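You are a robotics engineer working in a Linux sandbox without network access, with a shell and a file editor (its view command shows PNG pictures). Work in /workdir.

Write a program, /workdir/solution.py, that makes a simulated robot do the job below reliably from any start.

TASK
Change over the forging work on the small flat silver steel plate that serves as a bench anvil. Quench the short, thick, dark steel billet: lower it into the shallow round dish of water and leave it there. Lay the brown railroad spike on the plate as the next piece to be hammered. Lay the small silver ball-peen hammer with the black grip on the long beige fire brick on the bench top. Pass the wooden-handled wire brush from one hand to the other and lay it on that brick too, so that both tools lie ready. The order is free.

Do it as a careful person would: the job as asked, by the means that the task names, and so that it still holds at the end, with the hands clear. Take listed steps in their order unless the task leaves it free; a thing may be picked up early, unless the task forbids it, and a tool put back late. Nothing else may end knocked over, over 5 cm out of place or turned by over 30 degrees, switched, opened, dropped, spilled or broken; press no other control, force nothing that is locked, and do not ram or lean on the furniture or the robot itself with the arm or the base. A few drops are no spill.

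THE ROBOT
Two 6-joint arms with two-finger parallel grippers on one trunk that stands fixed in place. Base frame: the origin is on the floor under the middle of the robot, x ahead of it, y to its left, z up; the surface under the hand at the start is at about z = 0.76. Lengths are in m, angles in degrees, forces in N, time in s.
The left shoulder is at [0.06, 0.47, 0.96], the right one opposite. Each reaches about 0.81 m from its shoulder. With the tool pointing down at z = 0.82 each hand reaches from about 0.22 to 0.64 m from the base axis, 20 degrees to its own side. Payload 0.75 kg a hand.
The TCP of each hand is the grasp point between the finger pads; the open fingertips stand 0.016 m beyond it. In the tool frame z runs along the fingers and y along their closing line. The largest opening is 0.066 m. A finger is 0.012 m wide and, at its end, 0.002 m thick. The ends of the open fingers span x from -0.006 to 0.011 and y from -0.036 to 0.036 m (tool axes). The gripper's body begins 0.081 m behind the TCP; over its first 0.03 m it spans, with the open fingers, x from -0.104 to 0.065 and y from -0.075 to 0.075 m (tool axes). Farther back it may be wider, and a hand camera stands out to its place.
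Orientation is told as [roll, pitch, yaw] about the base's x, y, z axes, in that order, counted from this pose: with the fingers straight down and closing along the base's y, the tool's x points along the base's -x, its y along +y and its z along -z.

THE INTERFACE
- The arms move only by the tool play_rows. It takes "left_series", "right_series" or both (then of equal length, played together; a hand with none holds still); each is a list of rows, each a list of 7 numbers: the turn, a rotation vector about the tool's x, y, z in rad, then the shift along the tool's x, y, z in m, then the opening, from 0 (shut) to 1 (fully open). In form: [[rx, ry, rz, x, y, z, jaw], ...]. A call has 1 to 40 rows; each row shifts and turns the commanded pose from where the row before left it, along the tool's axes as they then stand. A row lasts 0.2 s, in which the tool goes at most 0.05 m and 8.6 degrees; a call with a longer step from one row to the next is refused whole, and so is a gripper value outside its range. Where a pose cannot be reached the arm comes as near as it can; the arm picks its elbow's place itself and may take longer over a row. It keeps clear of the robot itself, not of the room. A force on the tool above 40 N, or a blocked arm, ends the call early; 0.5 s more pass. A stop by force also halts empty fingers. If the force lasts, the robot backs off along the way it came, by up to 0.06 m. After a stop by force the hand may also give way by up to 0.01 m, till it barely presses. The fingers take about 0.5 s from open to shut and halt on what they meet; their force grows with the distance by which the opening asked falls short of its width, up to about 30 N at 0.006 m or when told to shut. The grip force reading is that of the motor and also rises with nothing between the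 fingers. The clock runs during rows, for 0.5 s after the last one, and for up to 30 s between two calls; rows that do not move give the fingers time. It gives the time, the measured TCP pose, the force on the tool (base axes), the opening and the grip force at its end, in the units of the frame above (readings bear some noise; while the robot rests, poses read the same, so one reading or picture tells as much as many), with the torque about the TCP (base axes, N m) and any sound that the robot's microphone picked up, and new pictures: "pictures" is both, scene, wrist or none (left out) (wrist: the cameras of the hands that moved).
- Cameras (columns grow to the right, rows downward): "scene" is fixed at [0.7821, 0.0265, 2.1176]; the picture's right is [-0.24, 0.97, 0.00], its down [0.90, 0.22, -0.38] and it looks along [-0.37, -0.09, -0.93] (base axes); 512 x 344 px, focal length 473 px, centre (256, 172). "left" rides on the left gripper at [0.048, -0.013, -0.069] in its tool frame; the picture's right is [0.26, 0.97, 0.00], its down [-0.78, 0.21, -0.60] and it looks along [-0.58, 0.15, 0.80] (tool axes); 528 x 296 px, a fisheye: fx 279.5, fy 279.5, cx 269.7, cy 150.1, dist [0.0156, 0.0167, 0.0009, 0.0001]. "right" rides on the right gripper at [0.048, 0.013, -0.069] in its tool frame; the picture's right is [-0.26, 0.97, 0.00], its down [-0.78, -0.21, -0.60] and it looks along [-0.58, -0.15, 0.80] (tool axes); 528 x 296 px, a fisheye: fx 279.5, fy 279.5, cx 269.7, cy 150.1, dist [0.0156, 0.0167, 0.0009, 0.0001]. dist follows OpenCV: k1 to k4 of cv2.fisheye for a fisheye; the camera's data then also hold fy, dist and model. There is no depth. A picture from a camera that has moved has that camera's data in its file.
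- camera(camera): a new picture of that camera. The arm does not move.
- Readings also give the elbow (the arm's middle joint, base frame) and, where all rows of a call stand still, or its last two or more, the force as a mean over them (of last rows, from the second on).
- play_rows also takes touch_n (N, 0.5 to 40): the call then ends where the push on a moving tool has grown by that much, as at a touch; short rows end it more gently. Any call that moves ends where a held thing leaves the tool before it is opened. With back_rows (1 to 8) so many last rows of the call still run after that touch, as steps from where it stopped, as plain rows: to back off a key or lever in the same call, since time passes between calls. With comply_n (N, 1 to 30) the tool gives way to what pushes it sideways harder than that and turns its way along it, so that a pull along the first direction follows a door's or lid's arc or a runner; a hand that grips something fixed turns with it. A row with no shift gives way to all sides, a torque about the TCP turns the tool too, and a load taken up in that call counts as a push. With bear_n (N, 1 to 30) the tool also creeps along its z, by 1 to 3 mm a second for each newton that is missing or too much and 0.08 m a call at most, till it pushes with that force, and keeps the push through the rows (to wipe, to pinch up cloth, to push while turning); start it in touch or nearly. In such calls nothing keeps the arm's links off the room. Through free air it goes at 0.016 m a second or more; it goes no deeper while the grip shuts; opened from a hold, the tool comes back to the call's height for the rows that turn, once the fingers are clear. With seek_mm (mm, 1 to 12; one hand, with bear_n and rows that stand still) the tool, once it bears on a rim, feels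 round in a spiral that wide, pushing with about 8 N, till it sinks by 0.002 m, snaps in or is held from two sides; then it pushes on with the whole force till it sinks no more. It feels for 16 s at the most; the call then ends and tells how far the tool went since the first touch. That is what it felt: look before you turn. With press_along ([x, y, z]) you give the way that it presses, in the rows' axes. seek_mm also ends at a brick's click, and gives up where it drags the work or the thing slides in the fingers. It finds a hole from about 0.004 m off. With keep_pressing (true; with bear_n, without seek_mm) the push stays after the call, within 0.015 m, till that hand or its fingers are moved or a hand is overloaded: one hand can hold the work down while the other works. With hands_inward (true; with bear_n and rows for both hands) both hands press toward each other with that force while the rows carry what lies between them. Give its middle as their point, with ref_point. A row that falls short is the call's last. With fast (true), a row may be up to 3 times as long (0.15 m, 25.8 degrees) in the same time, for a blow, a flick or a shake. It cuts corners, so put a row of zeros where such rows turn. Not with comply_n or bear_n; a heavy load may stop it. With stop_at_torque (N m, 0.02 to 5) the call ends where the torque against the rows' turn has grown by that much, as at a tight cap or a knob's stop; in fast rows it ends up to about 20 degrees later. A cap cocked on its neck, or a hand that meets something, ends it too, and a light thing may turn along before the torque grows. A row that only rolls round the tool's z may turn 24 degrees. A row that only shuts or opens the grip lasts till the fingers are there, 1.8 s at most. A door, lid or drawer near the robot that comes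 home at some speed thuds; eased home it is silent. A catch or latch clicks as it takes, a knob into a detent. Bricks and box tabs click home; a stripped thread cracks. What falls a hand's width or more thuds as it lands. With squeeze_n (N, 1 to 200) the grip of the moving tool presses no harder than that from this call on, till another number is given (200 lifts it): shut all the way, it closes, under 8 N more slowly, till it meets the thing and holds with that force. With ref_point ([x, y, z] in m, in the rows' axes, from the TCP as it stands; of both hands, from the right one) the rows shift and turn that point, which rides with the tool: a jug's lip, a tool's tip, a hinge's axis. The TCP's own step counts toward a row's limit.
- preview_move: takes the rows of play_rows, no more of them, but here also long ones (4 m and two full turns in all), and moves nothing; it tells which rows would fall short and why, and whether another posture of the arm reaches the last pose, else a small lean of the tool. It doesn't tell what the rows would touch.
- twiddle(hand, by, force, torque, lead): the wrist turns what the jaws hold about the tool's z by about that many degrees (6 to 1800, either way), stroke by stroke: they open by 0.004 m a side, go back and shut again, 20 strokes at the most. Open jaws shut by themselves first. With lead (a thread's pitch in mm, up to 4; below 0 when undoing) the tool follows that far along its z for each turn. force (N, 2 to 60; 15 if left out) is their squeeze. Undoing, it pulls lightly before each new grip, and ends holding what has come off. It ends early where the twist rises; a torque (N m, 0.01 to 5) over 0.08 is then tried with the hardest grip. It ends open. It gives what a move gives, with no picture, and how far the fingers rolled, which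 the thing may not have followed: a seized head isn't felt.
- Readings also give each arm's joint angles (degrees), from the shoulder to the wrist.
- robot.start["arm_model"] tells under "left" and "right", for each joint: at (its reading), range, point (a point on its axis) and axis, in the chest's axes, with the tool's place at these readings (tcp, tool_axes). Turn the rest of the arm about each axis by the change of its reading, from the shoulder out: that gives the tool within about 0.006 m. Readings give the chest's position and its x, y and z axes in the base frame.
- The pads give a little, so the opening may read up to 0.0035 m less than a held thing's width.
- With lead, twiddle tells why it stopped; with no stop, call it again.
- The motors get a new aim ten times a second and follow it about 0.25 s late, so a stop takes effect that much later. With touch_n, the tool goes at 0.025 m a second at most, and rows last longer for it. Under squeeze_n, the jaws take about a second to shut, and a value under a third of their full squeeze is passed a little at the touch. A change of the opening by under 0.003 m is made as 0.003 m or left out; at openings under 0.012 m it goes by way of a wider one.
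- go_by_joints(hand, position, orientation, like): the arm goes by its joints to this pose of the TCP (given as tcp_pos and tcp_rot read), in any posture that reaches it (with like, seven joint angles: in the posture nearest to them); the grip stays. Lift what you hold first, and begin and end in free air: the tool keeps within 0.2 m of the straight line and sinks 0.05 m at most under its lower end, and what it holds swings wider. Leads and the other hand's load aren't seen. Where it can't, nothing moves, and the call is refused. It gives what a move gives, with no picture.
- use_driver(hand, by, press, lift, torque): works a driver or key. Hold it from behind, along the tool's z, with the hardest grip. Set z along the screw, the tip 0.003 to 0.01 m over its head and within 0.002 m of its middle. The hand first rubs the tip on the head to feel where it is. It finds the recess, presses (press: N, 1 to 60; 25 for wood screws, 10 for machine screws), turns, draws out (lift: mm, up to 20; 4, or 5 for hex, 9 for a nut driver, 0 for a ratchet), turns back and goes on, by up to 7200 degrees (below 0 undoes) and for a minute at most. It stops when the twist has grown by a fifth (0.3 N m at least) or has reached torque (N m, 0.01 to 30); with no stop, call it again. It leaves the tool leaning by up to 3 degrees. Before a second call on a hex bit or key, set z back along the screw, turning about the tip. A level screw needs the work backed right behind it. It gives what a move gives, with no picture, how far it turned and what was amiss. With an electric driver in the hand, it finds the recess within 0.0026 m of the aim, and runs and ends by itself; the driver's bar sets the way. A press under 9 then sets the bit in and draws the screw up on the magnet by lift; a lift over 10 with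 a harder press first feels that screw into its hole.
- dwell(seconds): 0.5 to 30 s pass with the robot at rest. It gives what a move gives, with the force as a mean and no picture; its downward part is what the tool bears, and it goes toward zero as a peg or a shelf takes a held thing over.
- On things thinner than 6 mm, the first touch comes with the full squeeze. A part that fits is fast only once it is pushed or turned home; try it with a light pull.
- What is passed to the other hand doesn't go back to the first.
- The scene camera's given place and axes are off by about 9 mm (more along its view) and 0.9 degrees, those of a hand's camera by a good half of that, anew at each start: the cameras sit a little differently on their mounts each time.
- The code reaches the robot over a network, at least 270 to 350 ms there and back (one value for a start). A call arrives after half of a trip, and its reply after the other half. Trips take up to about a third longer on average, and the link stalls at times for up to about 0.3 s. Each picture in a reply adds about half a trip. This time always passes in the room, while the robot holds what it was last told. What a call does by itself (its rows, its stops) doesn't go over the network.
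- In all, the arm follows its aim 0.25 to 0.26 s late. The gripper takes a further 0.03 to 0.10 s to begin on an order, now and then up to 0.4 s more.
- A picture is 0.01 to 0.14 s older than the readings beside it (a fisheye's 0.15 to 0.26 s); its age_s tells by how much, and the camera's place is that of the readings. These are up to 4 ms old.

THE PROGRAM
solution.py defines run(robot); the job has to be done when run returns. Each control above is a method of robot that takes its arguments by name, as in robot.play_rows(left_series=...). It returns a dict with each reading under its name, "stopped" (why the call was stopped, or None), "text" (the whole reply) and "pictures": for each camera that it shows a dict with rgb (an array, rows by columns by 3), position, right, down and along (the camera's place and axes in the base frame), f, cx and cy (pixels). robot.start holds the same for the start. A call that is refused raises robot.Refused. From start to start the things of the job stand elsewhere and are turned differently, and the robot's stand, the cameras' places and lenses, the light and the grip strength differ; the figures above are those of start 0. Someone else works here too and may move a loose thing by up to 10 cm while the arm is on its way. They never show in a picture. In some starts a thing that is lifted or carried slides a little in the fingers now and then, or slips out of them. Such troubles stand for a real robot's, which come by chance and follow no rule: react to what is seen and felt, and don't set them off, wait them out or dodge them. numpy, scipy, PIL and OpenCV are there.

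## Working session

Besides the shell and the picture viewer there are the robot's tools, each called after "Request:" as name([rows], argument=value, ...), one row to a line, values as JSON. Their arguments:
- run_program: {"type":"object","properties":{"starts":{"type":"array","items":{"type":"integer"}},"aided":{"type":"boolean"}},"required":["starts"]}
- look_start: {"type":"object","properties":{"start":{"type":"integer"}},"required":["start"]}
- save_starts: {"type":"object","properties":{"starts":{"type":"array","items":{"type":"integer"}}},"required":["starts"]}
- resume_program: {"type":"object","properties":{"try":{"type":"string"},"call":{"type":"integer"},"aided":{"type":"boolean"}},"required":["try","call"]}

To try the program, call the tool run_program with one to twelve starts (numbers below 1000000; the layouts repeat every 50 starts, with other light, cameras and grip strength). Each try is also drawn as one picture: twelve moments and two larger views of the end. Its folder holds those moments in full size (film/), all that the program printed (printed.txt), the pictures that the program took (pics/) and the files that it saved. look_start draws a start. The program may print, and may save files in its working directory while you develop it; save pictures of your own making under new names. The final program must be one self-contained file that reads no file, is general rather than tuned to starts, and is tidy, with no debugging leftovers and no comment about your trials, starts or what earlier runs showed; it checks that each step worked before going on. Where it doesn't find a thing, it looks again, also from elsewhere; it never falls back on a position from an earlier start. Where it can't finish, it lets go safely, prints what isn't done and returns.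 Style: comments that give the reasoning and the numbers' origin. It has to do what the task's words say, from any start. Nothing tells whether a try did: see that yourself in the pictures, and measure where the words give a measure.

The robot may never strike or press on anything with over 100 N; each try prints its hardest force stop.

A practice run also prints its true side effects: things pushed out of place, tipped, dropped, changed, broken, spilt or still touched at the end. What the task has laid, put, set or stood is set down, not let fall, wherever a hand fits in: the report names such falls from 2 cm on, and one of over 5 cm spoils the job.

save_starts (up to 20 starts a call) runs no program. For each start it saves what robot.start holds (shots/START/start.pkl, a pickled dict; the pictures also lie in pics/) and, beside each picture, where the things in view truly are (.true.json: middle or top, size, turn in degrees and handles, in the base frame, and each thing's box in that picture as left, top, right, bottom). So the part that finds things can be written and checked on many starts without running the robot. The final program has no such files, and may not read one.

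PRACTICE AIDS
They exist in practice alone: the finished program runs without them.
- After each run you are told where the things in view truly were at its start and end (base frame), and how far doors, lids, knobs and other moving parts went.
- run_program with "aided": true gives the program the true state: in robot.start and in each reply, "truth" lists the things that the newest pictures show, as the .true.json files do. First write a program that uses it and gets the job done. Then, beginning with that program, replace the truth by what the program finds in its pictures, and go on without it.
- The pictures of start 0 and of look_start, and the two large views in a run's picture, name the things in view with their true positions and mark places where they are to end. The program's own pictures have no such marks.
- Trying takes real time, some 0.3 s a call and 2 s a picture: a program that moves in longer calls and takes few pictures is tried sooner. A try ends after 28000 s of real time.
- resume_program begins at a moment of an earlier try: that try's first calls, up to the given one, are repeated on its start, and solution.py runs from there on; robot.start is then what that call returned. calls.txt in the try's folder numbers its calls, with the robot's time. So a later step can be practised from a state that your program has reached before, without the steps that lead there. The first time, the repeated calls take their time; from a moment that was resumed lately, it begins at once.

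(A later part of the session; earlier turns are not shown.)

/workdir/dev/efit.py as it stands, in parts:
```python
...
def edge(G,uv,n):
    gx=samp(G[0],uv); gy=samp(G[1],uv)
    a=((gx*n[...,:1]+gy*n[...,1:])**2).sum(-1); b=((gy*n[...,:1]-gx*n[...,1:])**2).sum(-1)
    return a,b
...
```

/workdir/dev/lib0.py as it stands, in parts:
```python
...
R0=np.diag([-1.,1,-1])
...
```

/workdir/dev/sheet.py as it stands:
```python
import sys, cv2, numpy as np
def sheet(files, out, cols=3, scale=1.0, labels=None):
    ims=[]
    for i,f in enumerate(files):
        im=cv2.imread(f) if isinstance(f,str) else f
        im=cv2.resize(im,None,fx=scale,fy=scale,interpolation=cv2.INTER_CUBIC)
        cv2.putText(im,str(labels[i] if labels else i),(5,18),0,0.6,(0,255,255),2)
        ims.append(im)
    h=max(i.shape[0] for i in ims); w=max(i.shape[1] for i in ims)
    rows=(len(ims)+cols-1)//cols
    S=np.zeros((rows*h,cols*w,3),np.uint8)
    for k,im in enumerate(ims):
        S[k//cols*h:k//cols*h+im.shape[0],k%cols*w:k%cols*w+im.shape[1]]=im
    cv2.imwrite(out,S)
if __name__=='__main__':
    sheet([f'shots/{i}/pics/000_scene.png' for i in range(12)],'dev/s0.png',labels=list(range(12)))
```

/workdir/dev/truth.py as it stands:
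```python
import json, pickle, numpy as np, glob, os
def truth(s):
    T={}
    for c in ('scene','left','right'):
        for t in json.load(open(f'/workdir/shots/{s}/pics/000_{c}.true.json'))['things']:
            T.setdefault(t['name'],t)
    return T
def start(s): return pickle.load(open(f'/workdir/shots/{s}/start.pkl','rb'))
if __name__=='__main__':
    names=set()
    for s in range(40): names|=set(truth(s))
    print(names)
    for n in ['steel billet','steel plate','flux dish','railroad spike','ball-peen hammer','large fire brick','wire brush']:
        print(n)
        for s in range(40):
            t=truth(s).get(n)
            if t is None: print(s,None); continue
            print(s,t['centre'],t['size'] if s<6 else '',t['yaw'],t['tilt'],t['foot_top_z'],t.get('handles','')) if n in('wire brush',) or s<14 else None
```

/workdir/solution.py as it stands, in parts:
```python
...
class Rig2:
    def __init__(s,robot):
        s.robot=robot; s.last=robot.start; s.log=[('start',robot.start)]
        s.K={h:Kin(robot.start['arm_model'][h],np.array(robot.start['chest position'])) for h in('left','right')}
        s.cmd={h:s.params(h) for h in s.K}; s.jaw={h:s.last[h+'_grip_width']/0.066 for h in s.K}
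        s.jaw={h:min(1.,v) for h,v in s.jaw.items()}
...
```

View /workdir/dev/a.png

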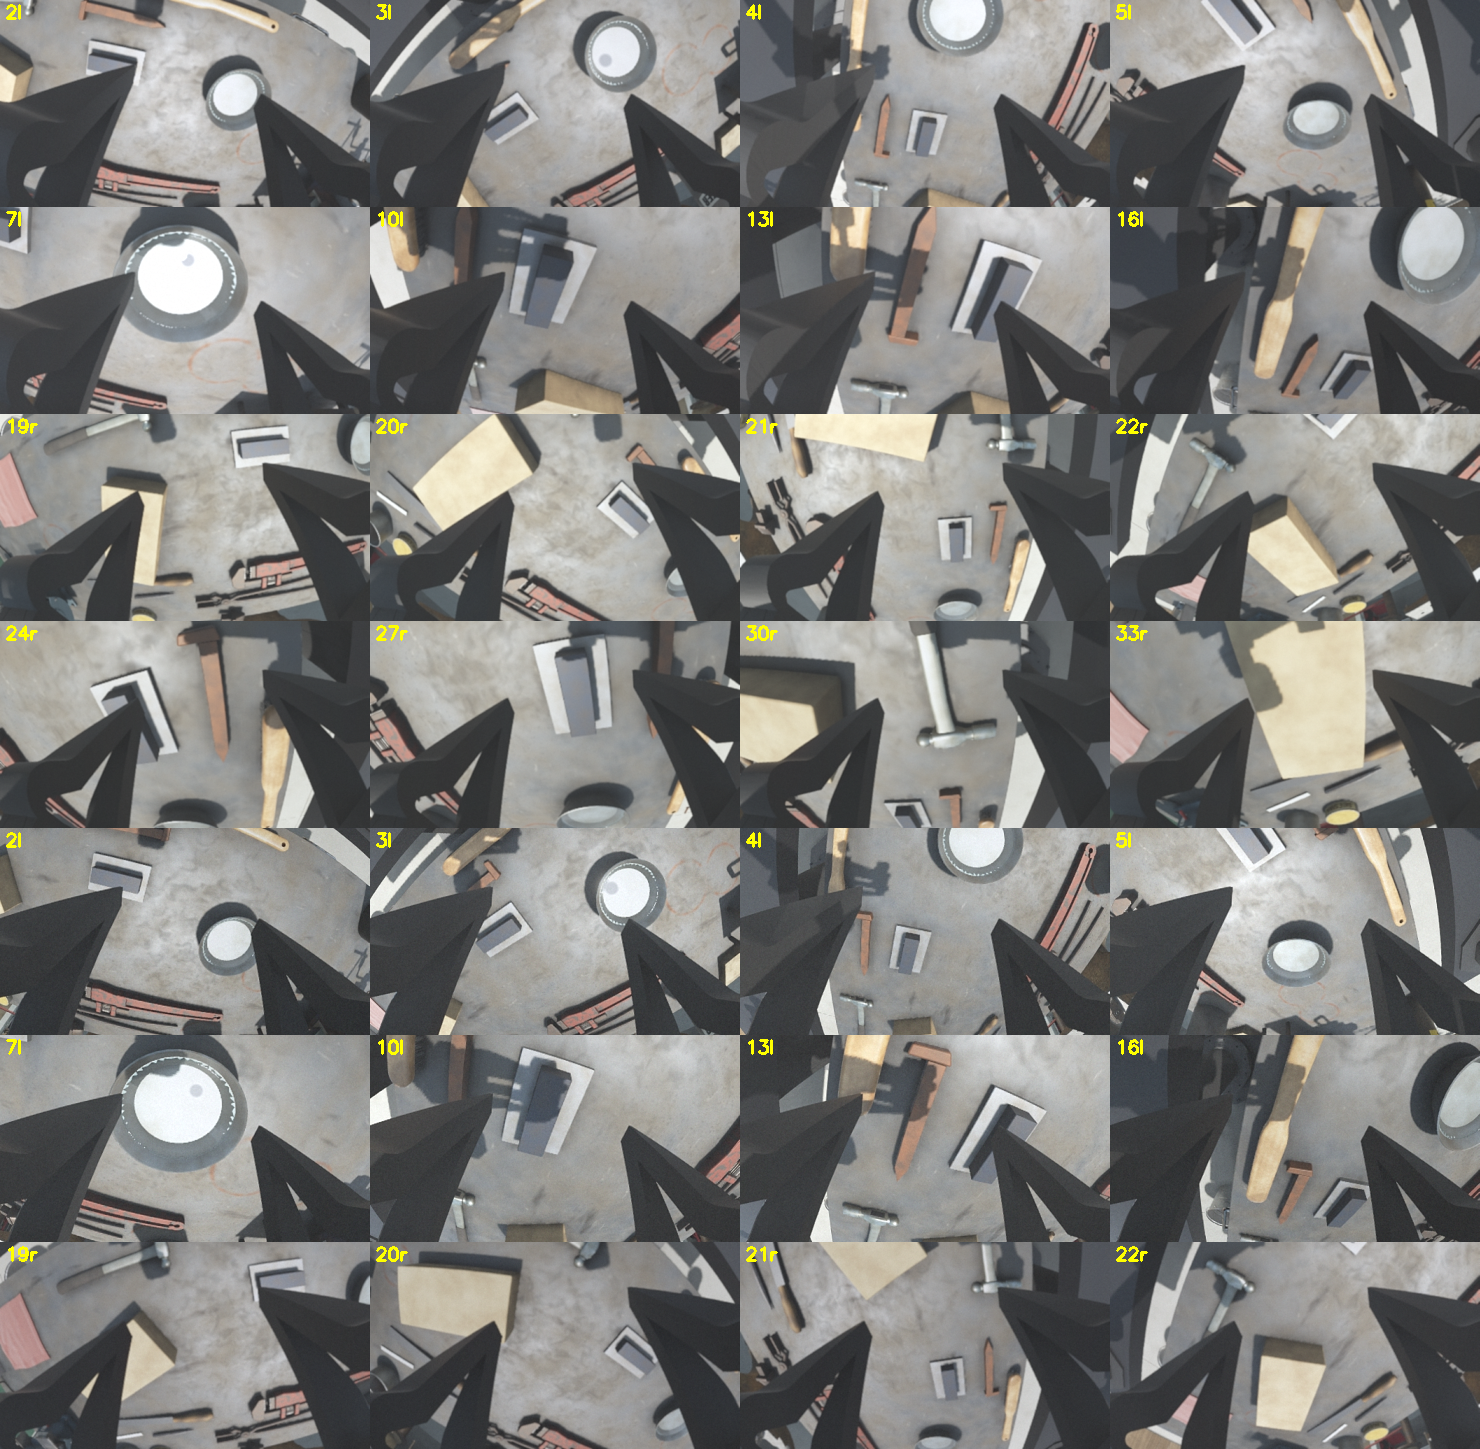

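```bash
cd /workdir; python3 - <<'E'
import pickle,glob,numpy as np
L=pickle.load(open('runs/006_start5/log.pkl','rb'))
for i,(t,r) in enumerate(L):
    if r['stopped']:
        for j in (i-1,i,i+1):
            q=L[j][1]; print(j,L[j][0],q['stopped'],q['right_tcp_pos'],q['right_tcp_rot'],q['right_wrist_force'],q['right_joint angles'])
        print(r['text'][:400])
F=[]
for d in glob.glob('runs/00[56]*'):
    for t,r in pickle.load(open(d+'/log.pkl','rb')):
        for h in('left','right'): F.append((round(np.linalg.norm(r[h+'_wrist_force']),1),r[h+'_wrist_force'],r[h+'_joint angles'][3],d[-7:]))
F.sort(reverse=True); print(F[:12])
E
```

```text
19 calib None [0.368, -0.0748, 1.0366] [0.0, -0.4, 0.3] [-17.3, -20.6, -12.1] [52.2, 30.6, 0.0, 50.1, -0.2, 99.1, 51.8]
20 calib stopped in row 9 (right hand): the force on the tool passed its limit at 40 N (the readings are from after the stop); the commanded pose is now the measured one [0.4204, -0.1186, 1.0422] [0.1, 8.8, 49.8] [18.9, 18.2, 8.8] [44.5, 45.3, 0.0, 23.1, -0.8, 120.4, -5.6]
21 calib None [0.4592, -0.1712, 1.0309] [0.1, 4.5, 94.5] [24.0, 20.1, 9.6] [38.3, 32.5, 0.0, 48.1, -3.8, 101.9, -56.9]
t: 50.4
left_tcp_pos: [0.0896, 0.2196, 1.0174]
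left_tcp_rot: [0.6, 0.3, -80.2]
left_wrist_force: [0.7, -0.3, 0.6]
left_mean force: [1.72, -8.46, 0.78]
left_ft_torque: [0.03, 0.13, 0.0]
left_grip_width: 0.0661
left_grasp_force: 0.2
left_joint angles: [83.7, -19.3, 0.0, 118.1, -0.6, 81.6, 3.6]
left_elbow: [0.055, 0.5128, 1.2631]
right_tcp_pos: [0.4204, -0.1186, 1.0422]
right_tcp_rot: [0.1, 8.8, 49.8
[(np.float64(38.7), [35.7, 14.9, 1.2], 25.9, '_start5'), (np.float64(36.4), [-22.0, -26.4, -12.0], 31.8, '_start8'), (np.float64(35.7), [24.7, 23.9, 9.7], 44.5, '_start8'), (np.float64(35.7), [8.5, -34.6, -2.2], 38.7, '_start5'), (np.float64(34.8), [-23.5, -21.9, -13.5], 27.6, '_start8'), (np.float64(34.6), [-22.1, -22.4, -14.5], 28.0, 'start14'), (np.float64(34.5), [-18.6, 26.2, -12.7], 31.3, 'start14'), (np.float64(34.4), [-20.3, -23.3, -15.0], 45.0, 'start18'), (np.float64(33.9), [-17.4, -26.9, -11.2], 44.4, 'start18'), (np.float64(32.7), [24.0, 20.1, 9.6], 48.1, '_start5'), (np.float64(31.6), [23.4, 19.2, 9.0], 48.4, 'start12'), (np.float64(31.4), [22.7, 19.7, 9.0], 50.1, 'start14')]
```

```bash
mkdir -p /workdir/dev/parts; cd /workdir/dev/parts; cat > p1_geometry.py <<'E'
from collections import namedtuple

import cv2
import numpy as np
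from scipy.spatial.transform import Rotation

HANDS = ("left", "right")
BENCH_Z = 0.76      # bench top, from the robot's description
FULL_OPEN = 0.066   # largest opening of the jaws
MM, DEG = 1e-3, np.pi / 180
UP = np.array([0.0, 0.0, 1.0])


# ------------------------------------------------------------------ geometry

def turn(rotvec):
    return Rotation.from_rotvec(rotvec).as_matrix()


def turn_between(a, b):
    """Rotation vector, in base axes, that takes the axes a to the axes b."""
    return Rotation.from_matrix(b @ a.T).as_rotvec()


def wrap(angle, period=2 * np.pi):
    return (angle + period / 2) % period - period / 2


def tool_axes(heading, lean=0.0, roll=0.0):
    """Tool axes (columns). The hand camera faces `heading`; `lean` swings the fingers that way."""
    return Rotation.from_euler("xyz", [roll, -lean, heading]).as_matrix() * [-1, 1, -1]


def read_pose(reply, hand):
    roll, pitch, yaw = np.radians(reply[hand + "_tcp_rot"])
    return np.array(reply[hand + "_tcp_pos"]), tool_axes(yaw, -pitch, roll)


class Chain:
    """Kinematics of one arm, from the model that the robot gives of itself."""

    def __init__(self, start, hand):
        model = start["arm_model"][hand]
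        origin = np.array(start["chest position"])
        self.hand = hand
        self.joints = [i for i, (low, high) in enumerate(model["range"]) if high > low]
        self.home = np.radians(model["at"])[self.joints]
        self.low, self.high = np.radians(model["range"])[self.joints].T
        self.points = np.array(model["point"])[self.joints] + origin
        self.axes = np.array(model["axis"])[self.joints]
        self.axes /= np.linalg.norm(self.axes, axis=1, keepdims=True)
        self.tcp = np.array(model["tcp"]) + origin
        self.tool = Rotation.from_matrix(np.array(model["tool_axes"]).T).as_matrix()

    def read(self, reply):
        return np.radians(reply[self.hand + "_joint angles"])[self.joints]

    def forward(self, q):
        """TCP, tool axes, and a point on and the direction of each joint's axis."""
        rot, shift, points, axes = np.eye(3), np.zeros(3), [], []
        for step, point, axis in zip(turn(self.axes * (q - self.home)[:, None]), self.points, self.axes):
            points.append(rot @ point + shift)
            axes.append(rot @ axis)
            shift = shift + rot @ (point - step @ point)
            rot = rot @ step
        return rot @ self.tcp + shift, rot @ self.tool, np.array(points), np.array(axes)
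E
cat > p2_shapes.py <<'E'


# -------------------------------------------------------------------- things

# An outline runs counter-clockwise round a level face, `z` above what the thing lies on.
# It is looked for in the picture's `channel`; `sign` is +1 where the face stands out from
# its surroundings in that channel, and 0 where that depends on how the shadows fall.
Outline = namedtuple("Outline", "points normals z channel sign")
LIGHT, WARM = 0, 1


def outline(corners, z, channel, sign, closed=True):
    """Points every 4 mm along a polygon given in mm, with their outward normals."""
    corners = np.array(corners, float)
    ends = np.roll(corners, -1, axis=0) if closed else corners[1:]
    points, normals = [], []
    for a, b in zip(corners, ends):
        length = np.linalg.norm(b - a)
        count = max(1, round(length / (4 if length > 40 else 2.5)))  # short edges fix the ends: more weight
        points += [a + (b - a) * (i + 0.5) / count for i in range(count)]
        normals += [np.array([b[1] - a[1], a[0] - b[0]]) / length] * count
    return Outline(np.array(points) * MM, np.array(normals), z * MM, channel, sign)


def box(length, width):
    return [(-length / 2, -width / 2), (length / 2, -width / 2), (length / 2, width / 2), (-length / 2, width / 2)]


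def circle(radius):
    return [(radius * np.cos(a), radius * np.sin(a)) for a in np.arange(72) * 5 * DEG]


def both_sides(half):
    """A polygon that is symmetric about its long axis, from its left half listed tail to head."""
    return [(u, -v) for u, v in half] + half[::-1]


SPIKE = [(-81, 0), (-57, -7.5), (69, -7.5), (69, -11), (80, -9), (79, 24), (69, 25), (69, 7.5), (-57, 7.5)]
BRUSH = both_sides([(-133, 4), (-128, 9.5), (-118, 11.5), (-15, 9.5), (12, 14.5), (118, 14.5), (127, 11), (132, 4)])
HAMMER_STEEL = [(-5, -9), (106, -9.5), (107, -17), (110, -21), (108, -28), (117, -35), (126, -28), (123, -20),
                (128, -12), (128, 10), (123, 27), (126, 32), (126, 59), (107, 59), (107, 32), (110, 27), (106, 10),
                (-5, 9)]
HAMMER_GRIP = [(-5, 11.5), (-120, 13.5), (-125, 9), (-125, -9), (-120, -13.5), (-5, -11.5)]

Shape = namedtuple("Shape", "outlines period")
SHAPES = {
    "brick": Shape([outline(box(227, 113), 64, WARM, 1)], np.pi),
    "dish": Shape([outline(circle(47.5), 4, LIGHT, 1), outline(circle(67), 40, LIGHT, 0)], 0),
    "plate": Shape([outline(box(110, 70), 8, LIGHT, 1)], np.pi),
    "billet": Shape([outline(box(90, 28), 22, LIGHT, 0)], np.pi),
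    "brush": Shape([outline(BRUSH, 37, WARM, 1)], 2 * np.pi),
    "spike": Shape([outline(SPIKE, 15, WARM, 1)], 2 * np.pi),
    "hammer": Shape([outline(HAMMER_STEEL, 12, LIGHT, 1), outline(HAMMER_GRIP, 12, LIGHT, 0, closed=False)],
                    2 * np.pi),
}
E
cat > p3_view.py <<'E'


# ------------------------------------------------------------------ pictures

def sample(image, pixels):
    """Bilinear values of an image at an array of pixel positions; 0 outside it."""
    flat = pixels.reshape(-1, 2).astype(np.float32)
    padded = np.vstack([flat, np.zeros((-len(flat) % 512, 2), np.float32)]).reshape(-1, 512, 2)
    values = cv2.remap(image, padded, None, cv2.INTER_LINEAR)
    return values.reshape(-1, *image.shape[2:])[:len(flat)].reshape(*pixels.shape[:-1], *image.shape[2:])


def slopes(image, blur):
    """Gradient (d/dcolumn, d/drow), scaled so that a sharp step of height h reads about h."""
    smooth = cv2.GaussianBlur(image, (0, 0), blur)
    scale = 2.5 * np.hypot(blur, 0.8) / 8
    return np.dstack([cv2.Sobel(smooth, -1, 1, 0, scale=scale), cv2.Sobel(smooth, -1, 0, 1, scale=scale)])


def edge_votes(slope, normals, sign):
    """From -1 to 1: how well the gradients agree with an edge that has these outward normals.

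    Steps well over 0.12 (12 % in brightness) all count alike, so that a hard shadow edge
    doesn't outweigh the fainter true edge beside it, while stains count for little.
    """
    across = slope[..., 0] * normals[..., 0] + slope[..., 1] * normals[..., 1]
    along = slope[..., 0] * normals[..., 1] - slope[..., 1] * normals[..., 0]
    power = across ** 2 + along ** 2 + 0.12 ** 2
    return np.where(sign, -across * np.abs(across), across ** 2 - along ** 2) / power


class View:
    """One picture, its lens, and which of its pixels show the bench rather than the robot."""

    def __init__(self, picture):
        self.picture = picture
        self.position = np.array(picture["position"], float)
        self.axes = Rotation.from_matrix(np.array([picture[k] for k in ("right", "down", "along")]).T).as_matrix()
        # Logarithms make the steps at edges independent of exposure and colour cast.
        red, green, blue = np.moveaxis(np.log(picture["rgb"].astype(np.float32) + 12), -1, 0)
        light = (red + green + blue) / 3
        self.channels = {LIGHT: light, WARM: red - blue + 0.3 * light}
        self.clear = np.zeros(light.shape, np.float32)
        self.clear[3:-3, 3:-3] = 1

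    def project(self, points, position, axes):
        """Pixels of base-frame points; position and axes may be stacks of camera poses."""
        lens = self.picture
        x, y, z = np.moveaxis((points - position[..., None, :]) @ axes, -1, 0)
        if "dist" in lens:
            radius = np.hypot(x, y) + 1e-9
            angle = np.arctan2(radius, z)
            scale = angle * np.polyval([*lens["dist"][::-1], 1], angle ** 2) / radius
        else:
            scale = 1 / np.maximum(z, 1e-3)
        return np.stack([lens["cx"] + lens["f"] * x * scale, lens["cy"] + lens.get("fy", lens["f"]) * y * scale], -1)

    def project_edges(self, points, tangents, position, axes):
        """Pixels of edge points, and the unit normals there (outward, for faces seen from above)."""
        pixels = self.project(points, position, axes)
        ahead = self.project(points + tangents * MM, position, axes) - pixels
        ahead /= np.linalg.norm(ahead, axis=-1, keepdims=True) + 1e-9
        return pixels, np.stack([-ahead[..., 1], ahead[..., 0]], -1)

    def hide(self, pixels, margin=4):
        polygon = [np.clip(pixels, -4000, 4000).astype(np.int32)]
        cv2.fillPoly(self.clear, polygon, 0)
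        cv2.polylines(self.clear, polygon, True, 0, 2 * margin)

    def sweep(self, shape, base, low, high, count=1):
        """The best places (support, x, y, yaw) of a shape with its origin between low and high.

        The picture is redrawn as a map of the plane of each outline, where the outline has its
        true size wherever it lies; all places and turns are then tried.
        """
        cell, bins = 2 * MM, 32
        pad = int(max(np.linalg.norm(o.points, axis=1).max() for o in shape.outlines) / cell) + 2
        rows, cols = (int((b - a) / cell) + 1 for a, b in zip(low, high))
        x, y = np.meshgrid(*(a + cell * np.arange(-pad, n + pad) for a, n in zip(low, (rows, cols))), indexing="ij")
        directions = np.arange(bins) * 2 * np.pi / bins
        normals = np.stack([np.sin(directions), np.cos(directions)], -1).astype(np.float32)[:, None, None]
        maps = []
        for o in shape.outlines:
            pixels = self.project(np.dstack([x, y, np.full_like(x, base + o.z)]), self.position, self.axes)
            plan = sample(cv2.GaussianBlur(self.channels[o.channel], (0, 0), 0.6), pixels)
            clear = cv2.erode(sample(self.clear, pixels), np.ones((3, 3)))
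            maps.append((edge_votes(slopes(plan, 0.8), normals, o.sign) * clear).astype(np.float32))
        best, best_yaw = np.full((rows, cols), -np.inf), np.zeros((rows, cols))
        for yaw in np.arange(0, shape.period + 1e-6, 2.5 * DEG):
            total, rot = np.zeros((rows, cols), np.float32), turn(UP * yaw)[:2, :2]
            for o, votes in zip(shape.outlines, maps):
                cells = np.round(o.points @ rot.T / cell).astype(int) + pad
                facing = np.round((np.arctan2(o.normals[:, 1], o.normals[:, 0]) + yaw) * bins / 2 / np.pi)
                for (i, j), k in zip(cells, facing.astype(int) % bins):
                    total += votes[k, i:i + rows, j:j + cols]
            best_yaw[total > best] = yaw
            best = np.maximum(best, total)
        places = []
        for _ in range(count):
            i, j = np.unravel_index(best.argmax(), best.shape)
            support = best[i, j] / sum(len(o.points) for o in shape.outlines)
            places.append((support, low[0] + i * cell, low[1] + j * cell, best_yaw[i, j]))
            best[max(i - 8, 0):i + 9, max(j - 8, 0):j + 9] = -np.inf
        return places
E
cd ..; cat > build.py <<'E'
import glob,sys
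def text(): return ''.join(open(f).read() for f in sorted(glob.glob('/workdir/dev/parts/p*.py')))
if __name__=='__main__':
    open('/workdir/dev/sol.py','w').write(text())
    open('/workdir/solution.py','w').write(text()+''.join(open(f).read() for f in sys.argv[1:]))
E
cat > common.py <<'E'
import sys; sys.path.insert(0,'/workdir/dev')
import build; open('/workdir/dev/sol.py','w').write(build.text())
from sol import *
import pickle,glob,time
from truth import truth,start
from sheet import sheet
np.set_printoptions(precision=1,suppress=True,linewidth=220)
NAMES={'brick':'large fire brick','dish':'flux dish','plate':'steel plate','billet':'steel billet','brush':'wire brush','spike':'railroad spike','hammer':'ball-peen hammer'}
def tpose(T,n):
    if isinstance(T,list): T={t['name']:t for t in T}
    t=T.get(NAMES[n])
    if t is None: return None
    a=np.radians(t['yaw']); p=np.array(t['centre'][:2]); v=np.array([-np.sin(a),np.cos(a)])
    if n=='spike': p=p-0.0073*v
    if n=='hammer': p=p+0.0125*v; a+=np.pi
    return np.r_[p,a]
def load(d): return pickle.load(open(d+'/log.pkl','rb'))
E
cat > t_sweep.py <<'E'
from common import *
for d in sorted(glob.glob('../runs/00[456]*')):
    L=load(d); r=L[1][1]; v=View(r['pictures']['scene']); line=d[-7:]; t0=time.time()
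    for n,sh in SHAPES.items():
        P=v.sweep(sh,BENCH_Z+(0.008 if n=='billet' else 0),(0.2,-0.52),(0.7,0.48),3); t=tpose(r['truth'],n)
        ok=[np.linalg.norm(p[1:3]-t[:2])<0.04 and (sh.period==0 or abs(wrap(p[3]-t[2],sh.period))<.15) for p in P]
        line+=f' | {n} '+' '.join(f"{p[0]:.2f}{'*' if o else ' '}" for p,o in zip(P,ok))
    print(line,round(time.time()-t0,1))
E
python3 t_sweep.py
```

```text
_start0 | brick 0.63* 0.54* 0.47* | dish 0.67* 0.25* 0.20  | plate 0.78* 0.47  0.47  | billet 0.74* 0.57* 0.53* | brush 0.69* 0.56* 0.53* | spike 0.53* 0.38  0.38  | hammer 0.48  0.48  0.47  3.3
_start1 | brick 0.59* 0.37* 0.37* | dish 0.83* 0.24* 0.24  | plate 0.71* 0.57  0.52  | billet 0.67* 0.61  0.61* | brush 0.67* 0.58* 0.54* | spike 0.51* 0.46  0.45  | hammer 0.56* 0.51  0.47  3.0
_start2 | brick 0.68* 0.39* 0.38* | dish 0.83* 0.40* 0.34* | plate 0.72* 0.52  0.48  | billet 0.61* 0.55  0.54  | brush 0.61* 0.48* 0.48* | spike 0.41* 0.40  0.38  | hammer 0.51  0.49  0.45* 3.1
_start3 | brick 0.67* 0.46* 0.45* | dish 0.88* 0.49* 0.35* | plate 0.80* 0.48  0.48  | billet 0.77* 0.64  0.61  | brush 0.65* 0.56* 0.55* | spike 0.60* 0.49  0.49  | hammer 0.57* 0.51  0.48  3.1
_start4 | brick 0.54* 0.38* 0.33  | dish 0.71* 0.32* 0.30* | plate 0.73* 0.53  0.50  | billet 0.60* 0.53  0.53  | brush 0.77* 0.62* 0.61* | spike 0.56* 0.40  0.39  | hammer 0.50  0.43  0.42  3.2
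start12 | brick 0.73* 0.49* 0.49* | dish 0.82* 0.40* 0.36* | plate 0.75* 0.61  0.60  | billet 0.58* 0.56  0.53  | brush 0.77* 0.64* 0.60* | spike 0.54* 0.43  0.40  | hammer 0.51  0.47  0.43  3.4
start14 | brick 0.76* 0.50* 0.49* | dish 0.83* 0.41* 0.34* | plate 0.77* 0.46  0.46  | billet 0.58* 0.56  0.55  | brush 0.73* 0.55* 0.55* | spike 0.53* 0.41  0.38  | hammer 0.47* 0.45  0.40  3.3
start18 | brick 0.53* 0.30  0.29  | dish 0.76* 0.26* 0.25* | plate 0.79* 0.47  0.47  | billet 0.55* 0.53  0.53  | brush 0.76* 0.63* 0.60* | spike 0.61* 0.41  0.41  | hammer 0.47  0.47* 0.46  3.5
_start5 | brick 0.61* 0.41  0.41* | dish 0.79* 0.44* 0.36  | plate 0.77* 0.49  0.48  | billet 0.75* 0.61* 0.54  | brush 0.67* 0.56* 0.54  | spike 0.52* 0.45  0.42  | hammer 0.56* 0.48  0.48  3.5
_start7 | brick 0.61* 0.38* 0.38* | dish 0.76* 0.39* 0.24* | plate 0.79* 0.48  0.48  | billet 0.68* 0.63  0.62  | brush 0.72* 0.60* 0.56* | spike 0.54* 0.40  0.38  | hammer 0.47  0.45  0.45* 3.6
_start8 | brick 0.71* 0.48* 0.48* | dish 0.83* 0.38* 0.26* | plate 0.81* 0.50  0.49  | billet 0.64* 0.58  0.52  | brush 0.73* 0.57* 0.57* | spike 0.55* 0.46  0.40  | hammer 0.51  0.49  0.46  3.3
```

```bash
cd /workdir/dev/parts; cat > p4_align.py <<'E'


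class EdgeFit:
    """Fits a model's edges to a picture.

    `edges(ys)` gives the pixels and outward normals of the model's edge points for a stack of
    parameter vectors; the parameters have mean 0 and the covariance `prior` before the fit.
    """

    def __init__(self, view, edges, channel, sign, prior):
        self.view, self.edges, self.channel, self.sign, self.prior = view, edges, channel, sign, prior
        self.y = np.zeros(len(prior))
        self.information = np.zeros_like(prior)

    def slopes(self, blur):
        return {channel: slopes(image, blur) for channel, image in self.view.channels.items()}

    def read(self, fields, pixels):
        return np.where((self.channel == LIGHT)[:, None], sample(fields[LIGHT], pixels), sample(fields[WARM], pixels))

    def search(self):
        """Random search over the prior, from a blurred picture to a sharp one."""
        random = np.random.default_rng(0)
        root = np.linalg.cholesky(self.prior)

        def draw(count):
            return random.normal(size=(count, len(root))) @ root.T

        reach = np.median(np.linalg.norm(self.edges(draw(40))[0] - self.edges(self.y[None])[0], axis=-1))
        ys = draw(int(np.clip(100 * reach, 300, 3000))) * 1.2
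        for blur in (4, 3, 2.2, 1.6, 1.2, 1):
            if blur > max(reach / 2, 1.2):
                continue
            fields, score = self.slopes(blur), []
            for part in np.array_split(ys, len(ys) // 300 + 1):
                pixels, normals = self.edges(part)
                votes = edge_votes(self.read(fields, pixels), normals, self.sign)
                score.append(((votes - 0.1) * sample(self.view.clear, pixels)).sum(1))
            # Among equally good fits the one nearer the prior's middle wins.
            score = np.concatenate(score) - 0.3 * (np.linalg.solve(root, ys.T) ** 2).sum(0)
            best = ys[np.argsort(-score)[:20]]
            ys = np.vstack([best, np.repeat(best, 20, axis=0) + draw(400) * min(0.5, 1.3 * blur / reach)])
        self.y = best[0]

    def refine(self, use=True):
        """Gauss-Newton on the distances to the nearest edges; notes which points found one."""
        fields, steps = self.slopes(0.8), np.sqrt(np.diag(self.prior)) * 0.01
        prior_information = np.linalg.inv(self.prior)
        for window in (3.5, 3, 2.5, 2, 2):
            pixels, normals = self.edges(np.vstack([self.y, self.y + np.diag(steps)]))
            jacobian = ((pixels[1:] - pixels[0]) * normals[0]).sum(-1).T / steps
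            offsets = np.arange(-window, window + 0.1, 0.25)
            line = pixels[0] + offsets[:, None, None] * normals[0]
            slope = self.read(fields, line)
            rise = -(slope * normals[0]).sum(-1)
            strength = np.where(self.sign, rise, np.abs(rise))
            peak = np.zeros(strength.shape, bool)
            peak[1:-1] = (strength[1:-1] > strength[:-2]) & (strength[1:-1] >= strength[2:])
            votes = np.maximum(edge_votes(slope, normals[0], self.sign), 0) * peak
            nearest = (votes / (1 + (offsets[:, None] / window) ** 2)).argmax(0)
            miss = offsets[nearest]
            self.visible = sample(self.view.clear, line).min(0) > 0.99
            self.votes = votes[nearest, np.arange(len(miss))] * self.visible / (1 + (miss / 1.5) ** 4)
            # Neighbouring points err alike, so each counts as if it were good to 1.2 px only.
            weight = self.votes * use / 1.2 ** 2
            self.information = jacobian.T @ (jacobian * weight[:, None])
            self.y = self.y + np.linalg.solve(self.information + prior_information,
                                              jacobian.T @ (weight * miss) - prior_information @ self.y)


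# Corners of the open finger on the tool's +y side as the hand camera sees it (tool axes, mm):
# far end of the outer edge, the two corners of the tip, far end of the inner edge.
FINGER = np.array([(18.3, 54.5, -30), (8.8, 34.5, 16), (-1, 33, 16), (-18.4, 38, -30)]) * MM
MOUNT_SPREAD = np.array([0.4 * DEG] * 3 + [4 * MM, 4 * MM, 5 * MM])  # "a good half" of 9 mm and 0.9 degrees


def finger_edges():
    shares = (np.linspace(0.15, 0.97, 24), np.linspace(0.2, 0.8, 8), np.linspace(0.03, 1.2, 24))
    points = np.vstack([a + np.outer(t, b - a) for a, b, t in zip(FINGER, FINGER[1:], shares)])
    tangents = np.vstack([[(b - a) / np.linalg.norm(b - a)] * len(t) for a, b, t in zip(FINGER, FINGER[1:], shares)])
    return np.vstack([points, points * [1, -1, 1]]), np.vstack([-tangents, tangents * [1, -1, 1]])


class Map:
    """Where the things are, and how far the arms and cameras are from what they report.

    The arms' readings are off by several degrees, which offsets at the six joints explain well.
    One Kalman filter holds those offsets, the cameras' mounts and the things' places (x, y, yaw),
    so every picture of known things also sharpens the hand-eye calibration.
    """

    def __init__(self, start):
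        self.chains = {hand: Chain(start, hand) for hand in HANDS}
        self.slots, spreads = {}, []
        blocks = {"scene": [0.8 * DEG] * 3 + [10 * MM, 10 * MM, 16 * MM]}
        for hand in HANDS:
            blocks[hand, "joints"] = np.array([1.5, 1.2, 1.2, 3, 3, 3.5]) * DEG
            blocks[hand, "shift"] = [8 * MM] * 3
            blocks[hand, "mount"] = MOUNT_SPREAD
        blocks.update({name: [1.0] * 3 for name in SHAPES})
        for key, spread in blocks.items():
            self.slots[key] = slice(len(spreads), len(spreads) + len(spread))
            spreads += list(spread)
        self.x, self.cov = np.zeros(len(spreads)), np.diag(np.square(spreads))
        self.shapes = dict(SHAPES)
        self.base = {}     # height of what each thing lies on; only things whose place is known
        self.mounts = {}   # nominal pose of each hand camera in its tool frame
        for hand in HANDS:
            view, (tcp, tool) = View(start["pictures"][hand]), read_pose(start, hand)
            self.mounts[hand] = (view.position - tcp) @ tool, tool.T @ view.axes
            # The joint offsets turn the tool by degrees but move its TCP by millimetres only.
            q = self.chains[hand].read(start)
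            slope = self.jacobian(lambda x: self.tool_pose(hand, q, x)[0])
            self.absorb(slope, np.eye(3) * (6 * MM) ** 2, np.zeros(3), np.zeros((3, 3)))

    def __getitem__(self, key):
        return self.x[self.slots[key]].copy()

    def jacobian(self, function):
        middle = function(self.x)
        return np.array([(function(self.x + step) - middle) / 1e-5 for step in np.eye(len(self.x)) * 1e-5]).T

    def absorb(self, slope, noise, y, after):
        """Take in that y = slope (x - self.x) + noise came out as y, with the covariance `after`."""
        before = slope @ self.cov @ slope.T + noise
        gain = np.linalg.solve(before, slope @ self.cov).T
        self.x = self.x + gain @ y
        self.cov = self.cov - gain @ (before - after) @ gain.T
        self.cov = (self.cov + self.cov.T) / 2

    def tool_pose(self, hand, q, x=None):
        """True TCP and tool axes at the joint readings q."""
        x = self.x if x is None else x
        tcp, tool, _, _ = self.chains[hand].forward(q + x[self.slots[hand, "joints"]])
        return tcp + x[self.slots[hand, "shift"]], tool

    def mount(self, hand, error):
        position, axes = self.mounts[hand]
        return position + error[..., 3:], turn(error[..., :3]) @ axes

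    def camera_pose(self, view, x):
        if view.name == "scene":
            error = x[self.slots["scene"]]
            return view.told[0] + error[3:], turn(error[:3]) @ view.told[1]
        tcp, tool = self.tool_pose(view.name, self.chains[view.name].read(view.reply), x)
        position, axes = self.mount(view.name, x[self.slots[view.name, "mount"]])
        return tcp + tool @ position, tool @ axes

    def fit_mount(self, reply, hand):
        """Find the camera's place on its hand from the dark, fully open fingers in its picture."""
        view, (points, tangents) = View(reply["pictures"][hand]), finger_edges()
        view.channels[LIGHT] *= -1
        slot = self.slots[hand, "mount"]
        fit = EdgeFit(view, lambda ys: view.project_edges(points, tangents, *self.mount(hand, self.x[slot] + ys)),
                      np.full(len(points), LIGHT), np.ones(len(points)), self.cov[slot, slot].copy())
        fit.search()
        fit.refine()
        support = fit.votes.sum() / max(fit.visible.sum(), 1)
        if support > 0.5:
            after = np.linalg.inv(fit.information / 2 + np.linalg.inv(fit.prior))
            self.absorb(np.eye(len(self.x))[slot], 0, fit.y, after)
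        return support

    def view(self, reply, name):
        """A picture of a reply, with its camera's calibrated pose and the robot masked out."""
        view = View(reply["pictures"][name])
        view.name, view.reply, view.told = name, reply, (view.position, view.axes)
        view.position, view.axes = self.camera_pose(view, self.x)
        if name != "scene":
            self.hide_fingers(view, reply[name + "_grip_width"])
        return view

    def hide_fingers(self, view, width):
        outer, tip, heel, inner = FINGER - [0, (FULL_OPEN - width) / 2, 0]
        # Once the jaws leave their stop, the fingers' bosses rise over the outer edge, up to the tips' level.
        outer = tip + 1.5 * (outer - tip) if width > 0.06 else tip + [0, 0.3, 0]
        corners = np.array([outer, tip, heel, heel + 1.8 * (inner - heel), (-0.03, 0.2, -0.09), (0.03, 0.2, -0.06)])
        rim = np.vstack([np.linspace(a, b, 12) for a, b in zip(corners, np.roll(corners, -1, axis=0))])
        for side in (1, -1):
            view.hide(view.project(rim * [1, side, 1], *self.mount(view.name, self[view.name, "mount"])))

    def put(self, name, place, base, view=None):
        """Start a thing's estimate afresh; found in `view`, it shares that camera's error."""
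        slot = self.slots[name]
        self.x[slot], self.base[name] = place, base
        link = np.eye(len(self.x))
        link[slot] = 0
        if view is not None:
            height = base + self.shapes[name].outlines[0].z
            ray = (np.array([*place[:2], height]) - view.position) @ view.axes

            def foot(x):
                position, axes = self.camera_pose(view, x)
                down = axes @ ray
                yaw = turn_between(view.axes, axes)[2]
                return np.array([*(position + down * (height - position[2]) / down[2])[:2], yaw])

            link[slot] = self.jacobian(foot)
        self.cov = link @ self.cov @ link.T
        self.cov[slot, slot] += np.diag(np.square([3 * MM, 3 * MM, 2 * DEG]))

    def fit(self, view, names):
        """Fit the named things and the camera to a picture together; nothing is kept yet."""
        parts = [(i, o, self.base[name]) for i, name in enumerate(names) for o in self.shapes[name].outlines]
        owner, channel, sign, height = np.vstack([[(i, o.channel, o.sign, base + o.z)] * len(o.points)
                                                  for i, o, base in parts]).T
        owner = owner.astype(int)
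        spots = np.vstack([o.points for _, o, _ in parts]) @ [1, 1j]
        along = np.vstack([o.normals for _, o, _ in parts]) @ [1j, -1]
        places = np.array([self[name] for name in names])

        def edges(ys):
            x, y, yaw = np.moveaxis(places + ys[:, 6:].reshape(len(ys), -1, 3), -1, 0)
            spin = np.exp(1j * yaw)[:, owner]
            at, heading = (x + 1j * y)[:, owner] + spin * spots, spin * along
            return view.project_edges(np.stack([at.real, at.imag, height + 0 * at.real], -1),
                                      np.stack([heading.real, heading.imag, 0 * at.real], -1),
                                      view.position + ys[:, 3:6], turn(ys[:, :3]) @ view.axes)

        def seen(x):
            position, axes = self.camera_pose(view, x)
            return np.concatenate([turn_between(view.axes, axes), position, *(x[self.slots[n]] for n in names)])

        # What the filter's model leaves out: sag and play in the arm, and the outlines' own errors.
        slack = [0.01 * DEG] * 3 + [0.1 * MM] * 3 if view.name == "scene" else [0.25 * DEG] * 3 + [1.2 * MM] * 3
        noise = np.diag(np.square(slack + [0.8 * MM, 0.8 * MM, 0.4 * DEG] * len(names)))
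        slope = self.jacobian(seen)
        fit = EdgeFit(view, edges, channel, sign, slope @ self.cov @ slope.T + noise)
        fit.search()
        fit.refine()
        fit.slope, fit.noise, fit.owner = slope, noise, owner
        fit.share = {n: fit.visible[owner == i].mean() for i, n in enumerate(names)}
        fit.support = {n: fit.votes[owner == i].sum() / max(fit.visible[owner == i].sum(), 1)
                       for i, n in enumerate(names)}
        return fit

    def keep(self, fit, names):
        """Update the filter from a fit, with the edges of the named things only."""
        fit.refine(np.isin(fit.owner, [i for i, name in enumerate(fit.share) if name in names]))
        self.absorb(fit.slope, fit.noise, fit.y, np.linalg.inv(fit.information + np.linalg.inv(fit.prior)))
        fit.view.position, fit.view.axes = self.camera_pose(fit.view, self.x)
E
cd ..; cat >> common.py <<'E'
def draw(view,fit):
    im=view.picture['rgb'][...,::-1].copy(); im=cv2.resize(im,None,fx=2,fy=2,interpolation=cv2.INTER_CUBIC)
    m=cv2.resize(view.clear,None,fx=2,fy=2)<.5; im[m]=im[m]//2+[40,0,0]
    P=fit.edges(fit.y[None])[0][0]
    for p,vo,vi in zip(P,fit.votes,fit.visible):
        if vi: cv2.circle(im,(int(p[0]*2+1),int(p[1]*2+1)),1,(0,255,0) if vo>.3 else (0,0,255),-1)
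    return im
E
cat > t_map.py <<'E'
from common import *
verbose=len(sys.argv)>1
out={}
for d in (sorted(glob.glob('../runs/00[56]*')) if not verbose else sys.argv[1:]):
    L=load(d); M=Map(L[0][1]); r=L[1][1]; T=r['truth']; t0=time.time(); ims=[]
    v=M.view(r,'scene')
    for n,sh in SHAPES.items():
        t=tpose(T,n); b=BENCH_Z+(0.008 if n=='billet' else 0)
        p=v.sweep(sh,b,t[:2]-.04,t[:2]+.04)[0]; M.put(n,p[1:],b,v)
    f=M.fit(v,list(SHAPES)); M.keep(f,list(SHAPES)); ims.append(draw(v,f))
    if verbose: print({n:round(s,2) for n,s in f.support.items()})
    ms=[]
    for i,(tag,r) in [(0,L[0])]+list(enumerate(L))[2:]:
        for c in HANDS:
            if c not in (r.get('pictures') or {}): continue
            if tag in('start','calib') and sum(a==c for a,_ in ms)<2: ms.append((c,round(M.fit_mount(r,c),2)))
            if tag=='start': continue
            v=M.view(r,c); f=M.fit(v,list(SHAPES)); good=[n for n in SHAPES if f.share[n]>.2 and f.support[n]>.35]; M.keep(f,good); ims.append(draw(v,f))
            if verbose: print(i,c[0],tag[:6],np.degrees(f.y[:3]),f.y[3:6]*1000,' '.join(f'{n}:{f.share[n]:.1f}/{f.support[n]:.2f}' for n in SHAPES if f.share[n]>.1))
            else: out.setdefault('inn',[]).append((tag,np.degrees(np.linalg.norm(f.y[:3])),np.linalg.norm(f.y[3:6])*1000))
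    E=np.array([M[n]-tpose(T,n) for n in SHAPES]); E[:,2]=wrap(E[:,2],np.pi); E[1,2]=0
    print(d[-7:],[s for _,s in ms],'xy err mean',E[:,:2].mean(0)*1000,'yaw',np.degrees(np.median(E[:,2])).round(1),round(time.time()-t0))
    for h in HANDS:
        q=M.chains[h].read(L[0][1]); p,R=M.tool_pose(h,q); p0,R0=read_pose(L[0][1],h)
        print('    ',h[0],'dq',np.degrees(M[h,'joints']),'c',M[h,'shift']*1000,'mount',M[h,'mount'][3:]*1000,'tcp err',(p-p0)*1000,np.degrees(turn_between(R0,R)))
    pickle.dump(M,open(d+'/map.pkl','wb'))
    if verbose: sheet(ims[:9],'a.png',cols=3,scale=.55)
if not verbose: A=np.array([o[1:] for o in out['inn'] if o[0]!='calib']); print('innov',np.percentile(A,[50,90,100],axis=0).T)
E
python3 t_map.py ../runs/005_start2
```

```text
{'brick': np.float64(0.83), 'dish': np.float64(0.91), 'plate': np.float64(0.84), 'billet': np.float64(0.75), 'brush': np.float64(0.83), 'spike': np.float64(0.64), 'hammer': np.float64(0.66)}
2 l calib [1.3 1.3 1.6] [ 0.8 -3.2 -3.6] dish:0.7/0.73 plate:0.7/0.73 billet:0.3/0.58 brush:0.5/0.65 spike:0.9/0.67 hammer:0.1/0.42
3 l calib [ 0.3 -0.2 -0.1] [-1.8  0.1  2.4] brick:0.1/0.00 dish:1.0/0.75 plate:1.0/0.62 billet:1.0/0.75 brush:0.5/0.63 spike:0.2/0.25
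4 l calib [ 1.3 -0.7 -0.6] [ 1.5 -3.1  1. ] dish:0.6/0.81 plate:1.0/0.75 billet:1.0/0.72 brush:0.4/0.58 spike:1.0/0.72 hammer:0.6/0.64
5 l calib [-1.3  0.4  0.4] [1.2 0.1 2.9] dish:1.0/0.55 plate:0.6/0.71 billet:0.7/0.80 brush:0.6/0.72 spike:0.2/0.60
7 l flux d [ 0.3  0.5 -1.1] [-1.9 -2.  -3.6] dish:0.9/0.62 plate:0.3/0.87 billet:0.3/0.73
10 l steel  [-0.1 -0.2  0.7] [-11.   -1.3  -1.2] brick:0.3/0.37 plate:1.0/0.75 billet:1.0/0.64 brush:0.3/0.40 spike:0.3/0.38 hammer:0.8/0.44
13 l railro [-0.3 -0.5 -0.2] [-2.7 -1.6  2. ] plate:0.8/0.76 billet:0.7/0.74 brush:0.1/0.39 spike:0.9/0.56 hammer:0.5/0.48
16 l wire b [-0.8  0.3 -0.2] [ 3.1 -3.6 -1.1] dish:0.7/0.54 plate:0.9/0.52 billet:1.0/0.71 brush:0.8/0.81 spike:1.0/0.69
19 r calib [-0.6 -0.2  2.9] [-3.3 -5.3  5.9] brick:0.7/0.55 dish:0.5/0.50 plate:0.9/0.71 billet:1.0/0.72 hammer:0.7/0.52
20 r calib [ 0.3 -1.   0.5] [ 0.7  1.1 -4. ] brick:0.7/0.64 plate:0.6/0.76 billet:0.7/0.77 brush:0.2/0.36 spike:0.4/0.64
21 r calib [-0.5 -0.7  0.5] [-0.7  1.8  1. ] brick:0.5/0.54 dish:0.8/0.25 plate:1.0/0.77 billet:1.0/0.66 brush:1.0/0.62 spike:1.0/0.66 hammer:0.5/0.39
22 r calib [-0.2  0.   0.1] [-1.3  0.1 -0.9] brick:0.9/0.43 plate:0.3/0.82 billet:0.3/0.61 hammer:0.7/0.51
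24 r railro [-0.  -0.5  0. ] [ 0.7 -0.8 -1.3] dish:0.5/0.26 plate:0.8/0.79 billet:0.6/0.73 brush:0.8/0.65 spike:1.0/0.60
27 r steel  [-0.3 -0.2  0.1] [ 0.5 -1.4  1.2] dish:0.8/0.22 plate:1.0/0.77 billet:1.0/0.67 brush:0.2/0.34 spike:0.2/0.37
30 r ball-p [ 0.1 -0.1 -0.1] [3.  0.4 2.7] brick:0.2/0.65 plate:0.7/0.81 billet:0.5/0.83 spike:0.8/0.72 hammer:0.7/0.37
33 r large  [ 0.1 -0.1  0. ] [-0.1 -0.7  0.7] brick:0.7/0.55
_start2 [np.float64(0.11), np.float64(0.11), np.float64(0.1), np.float64(0.16)] xy err mean [-2.7 -4.9] yaw 0.2 5
     l dq [ 0.2 -0.5 -0.6 -0.6  1.4  1.9] c [  1.4  -2.2 -10.9] mount [-4.3 -4.4 -1.6] tcp err [-0.2  1.8 -4.1] [ 0.6 -0.4  1.8]
     r dq [ 0.5  0.4 -0.1 -1.1 -1.2 -3. ] c [-5.  -3.8  3.6] mount [-1.2 -4.6 -5.1] tcp err [-1.2  0.2  0.8] [-0.1 -1.3  3.3]
```

```bash
cd /workdir/dev; sed -i 's/np.vstack(\[-tangents, tangents \* \[1, -1, 1\]\])/np.vstack([tangents, tangents * [-1, 1, -1]])/' parts/p4_align.py; sed -i 's/np.set_printoptions(precision=1,/np.set_printoptions(legacy="1.25",precision=1,/' common.py; python3 t_map.py; python3 t_map.py ../runs/005_start2 > /dev/null
```

```text
_start1 [0.88, 0.83, 0.86, 0.81] xy err mean [-3.6 -2.6] yaw 0.3 5
     l dq [-0.9 -0.1 -0.9  2.9  0.8  1.1] c [-1.8 -0.9 -5.6] mount [ -2.9  -1.2 -11.7] tcp err [-2.8 -3.6 -0.4] [-2.2  1.8  2.4]
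     r dq [-0.2  0.7  0.4  0.5  0.9 -2.5] c [ 1.4 -0.4  9.5] mount [-3.1  1.  -2.5] tcp err [-1.4 -3.6  2.2] [-0.9  1.9  2.2]
_start2 [0.8, 0.84, 0.8, 0.86] xy err mean [-4.  -3.7] yaw 0.4 5
     l dq [ 0.  -0.3 -1.1 -0.5  2.   2.5] c [ 1.3 -4.3 -9.3] mount [ 1.7 -5.4  2.4] tcp err [ 0.6  0.4 -1. ] [ 0.8 -0.2  2.6]
     r dq [ 0.7  0.3 -0.2 -1.1 -0.9 -2.8] c [-4.6 -2.7  0.7] mount [ 0.1 -6.2 -5.5] tcp err [-2.7  1.3 -0.3] [-0.1 -1.3  3.3]
_start3 [0.85, 0.8, 0.85, 0.79] xy err mean [-3.1 -0.1] yaw 0.9 5
     l dq [-1.3 -0.2 -0.2  1.1  0.7  3.1] c [-2.8 -3.7 -3.3] mount [-2.7 -0.7  6.4] tcp err [-1.1  1.6 -1.2] [-0.4  1.1  4.2]
     r dq [-0.1  0.3 -0.4  1.1  0.3 -1.6] c [ 0.8 -1.8  2.6] mount [-4.2 -1.6  1.6] tcp err [-0.9  0.4  1.3] [0.5 1.  1.6]
_start4 [0.85, 0.83, 0.83, 0.84] xy err mean [-4.5  0.9] yaw 0.0 4
     l dq [ 0.8  0.7  0.3 -1.6 -0.6 -1.6] c [ 2.  -0.8  8.6] mount [-5.9  5.9  2.3] tcp err [ 3.2 -3.2  2.3] [ 1.2 -1.1 -2.2]
     r dq [-0.   0.1  0.2  0.   0.6 -4.4] c [-0.9  2.9  1.1] mount [ 2.4  0.9 -0.3] tcp err [-1.8  1.1 -0.5] [-0.5  0.6  4.3]
start12 [0.85, 0.8, 0.9, 0.81] xy err mean [-4.2 -4. ] yaw -0.1 4
     l dq [-1.4  0.   0.4  3.4  0.3  1.2] c [ 2.9 -1.1  1.1] mount [ 4.1  4.4 -8.8] tcp err [-0.4 -1.9 -0.6] [-2.2  2.7  2.5]
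     r dq [ 0.3  0.1  0.5 -1.2  0.4 -0.5] c [-0.8  1.1  5.3] mount [-7.1  2.6  0.8] tcp err [-0.8 -1.5  1.9] [-1.4 -0.5  0.5]
start14 [0.83, 0.82, 0.74, 0.68] xy err mean [-5.6 -4.6] yaw -0.1 4
     l dq [ 0.3 -0.1  0.1 -1.1  1.1  0.7] c [ 3.9 -6.3 -0.8] mount [-3.7  3.6  8.3] tcp err [ 3.7 -1.2 -0.5] [ 1.6 -0.5  0.6]
     r dq [ 0.3  0.7  0.4 -0.7 -1.3 -1. ] c [-7.  -2.1  9.6] mount [-1.4  2.1  0.6] tcp err [-4.4  0.1  2. ] [-0.3 -0.7  1.3]
start18 [0.78, 0.78, 0.86, 0.78] xy err mean [-5.1 -4.8] yaw -0.1 4
     l dq [-0.3 -0.4  0.3 -1.1 -0.1  0.5] c [-2.8 -8.1 -3.2] mount [-3.9 -4.6  3.3] tcp err [ 0.4 -2.6 -2.2] [ 0.8 -0.9  0.8]
     r dq [ 0.4  0.8  1.4 -0.7 -2.1  1.9] c [-2.2  1.  15.5] mount [-0.6 -5.3  3.6] tcp err [0.  5.3 1.4] [-0.6 -0.5 -1.5]
_start5 [0.76, 0.86, 0.85, 0.81] xy err mean [-4.6 -0. ] yaw -0.2 4
     l dq [-0.3  0.3 -0.4 -0.7  0.7 -1.3] c [-0.3 -1.2 -0.7] mount [0.7 2.5 7.5] tcp err [ 2.1  3.  -0.9] [ 0.9 -0.  -1. ]
     r dq [-1.1  0.2 -0.5  2.2  3.3 -2.7] c [1.3 1.1 0.9] mount [-6.8  1.9  3.3] tcp err [-5.5 -5.8  3.2] [-0.2  3.8  1.5]
_start7 [0.78, 0.88, 0.8, 0.89] xy err mean [-8.5 -0.1] yaw -0.2 4
     l dq [-1.  -1.   0.6  3.8  0.8 -3.2] c [ 4.9  0.7 -3.8] mount [ 3.  -0.1  0.5] tcp err [-3.5  0.2  0.5] [-2.7  2.7 -2.1]
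     r dq [ 0.3  0.9  1.6 -0.9  1.3  0.1] c [ 6.   4.7 15.7] mount [ 3.6  6.9 -2.6] tcp err [ 1.2 -2.7  0.7] [-3.6  1.7  0.1]
_start8 [0.88, 0.83, 0.81, 0.81] xy err mean [-4.2 -4.2] yaw 0.3 4
     l dq [-0.1 -0.3 -0.4 -0.9  1.  -4.2] c [-0.2 -5.1 -5.2] mount [ 4.5 -6.  -3.6] tcp err [ 0.9 -1.2 -1.1] [ 0.8 -0.4 -4.3]
     r dq [ 0.3  0.9  0.4 -0.6 -0.9 -1.6] c [-3.2 -0.5 11.3] mount [-2.2 -1.5  2.1] tcp err [-1.   1.4  2.7] [-0.8 -0.1  1.9]
innov [[0.6 1.  1.3]
 [3.3 5.3 7.8]]
```

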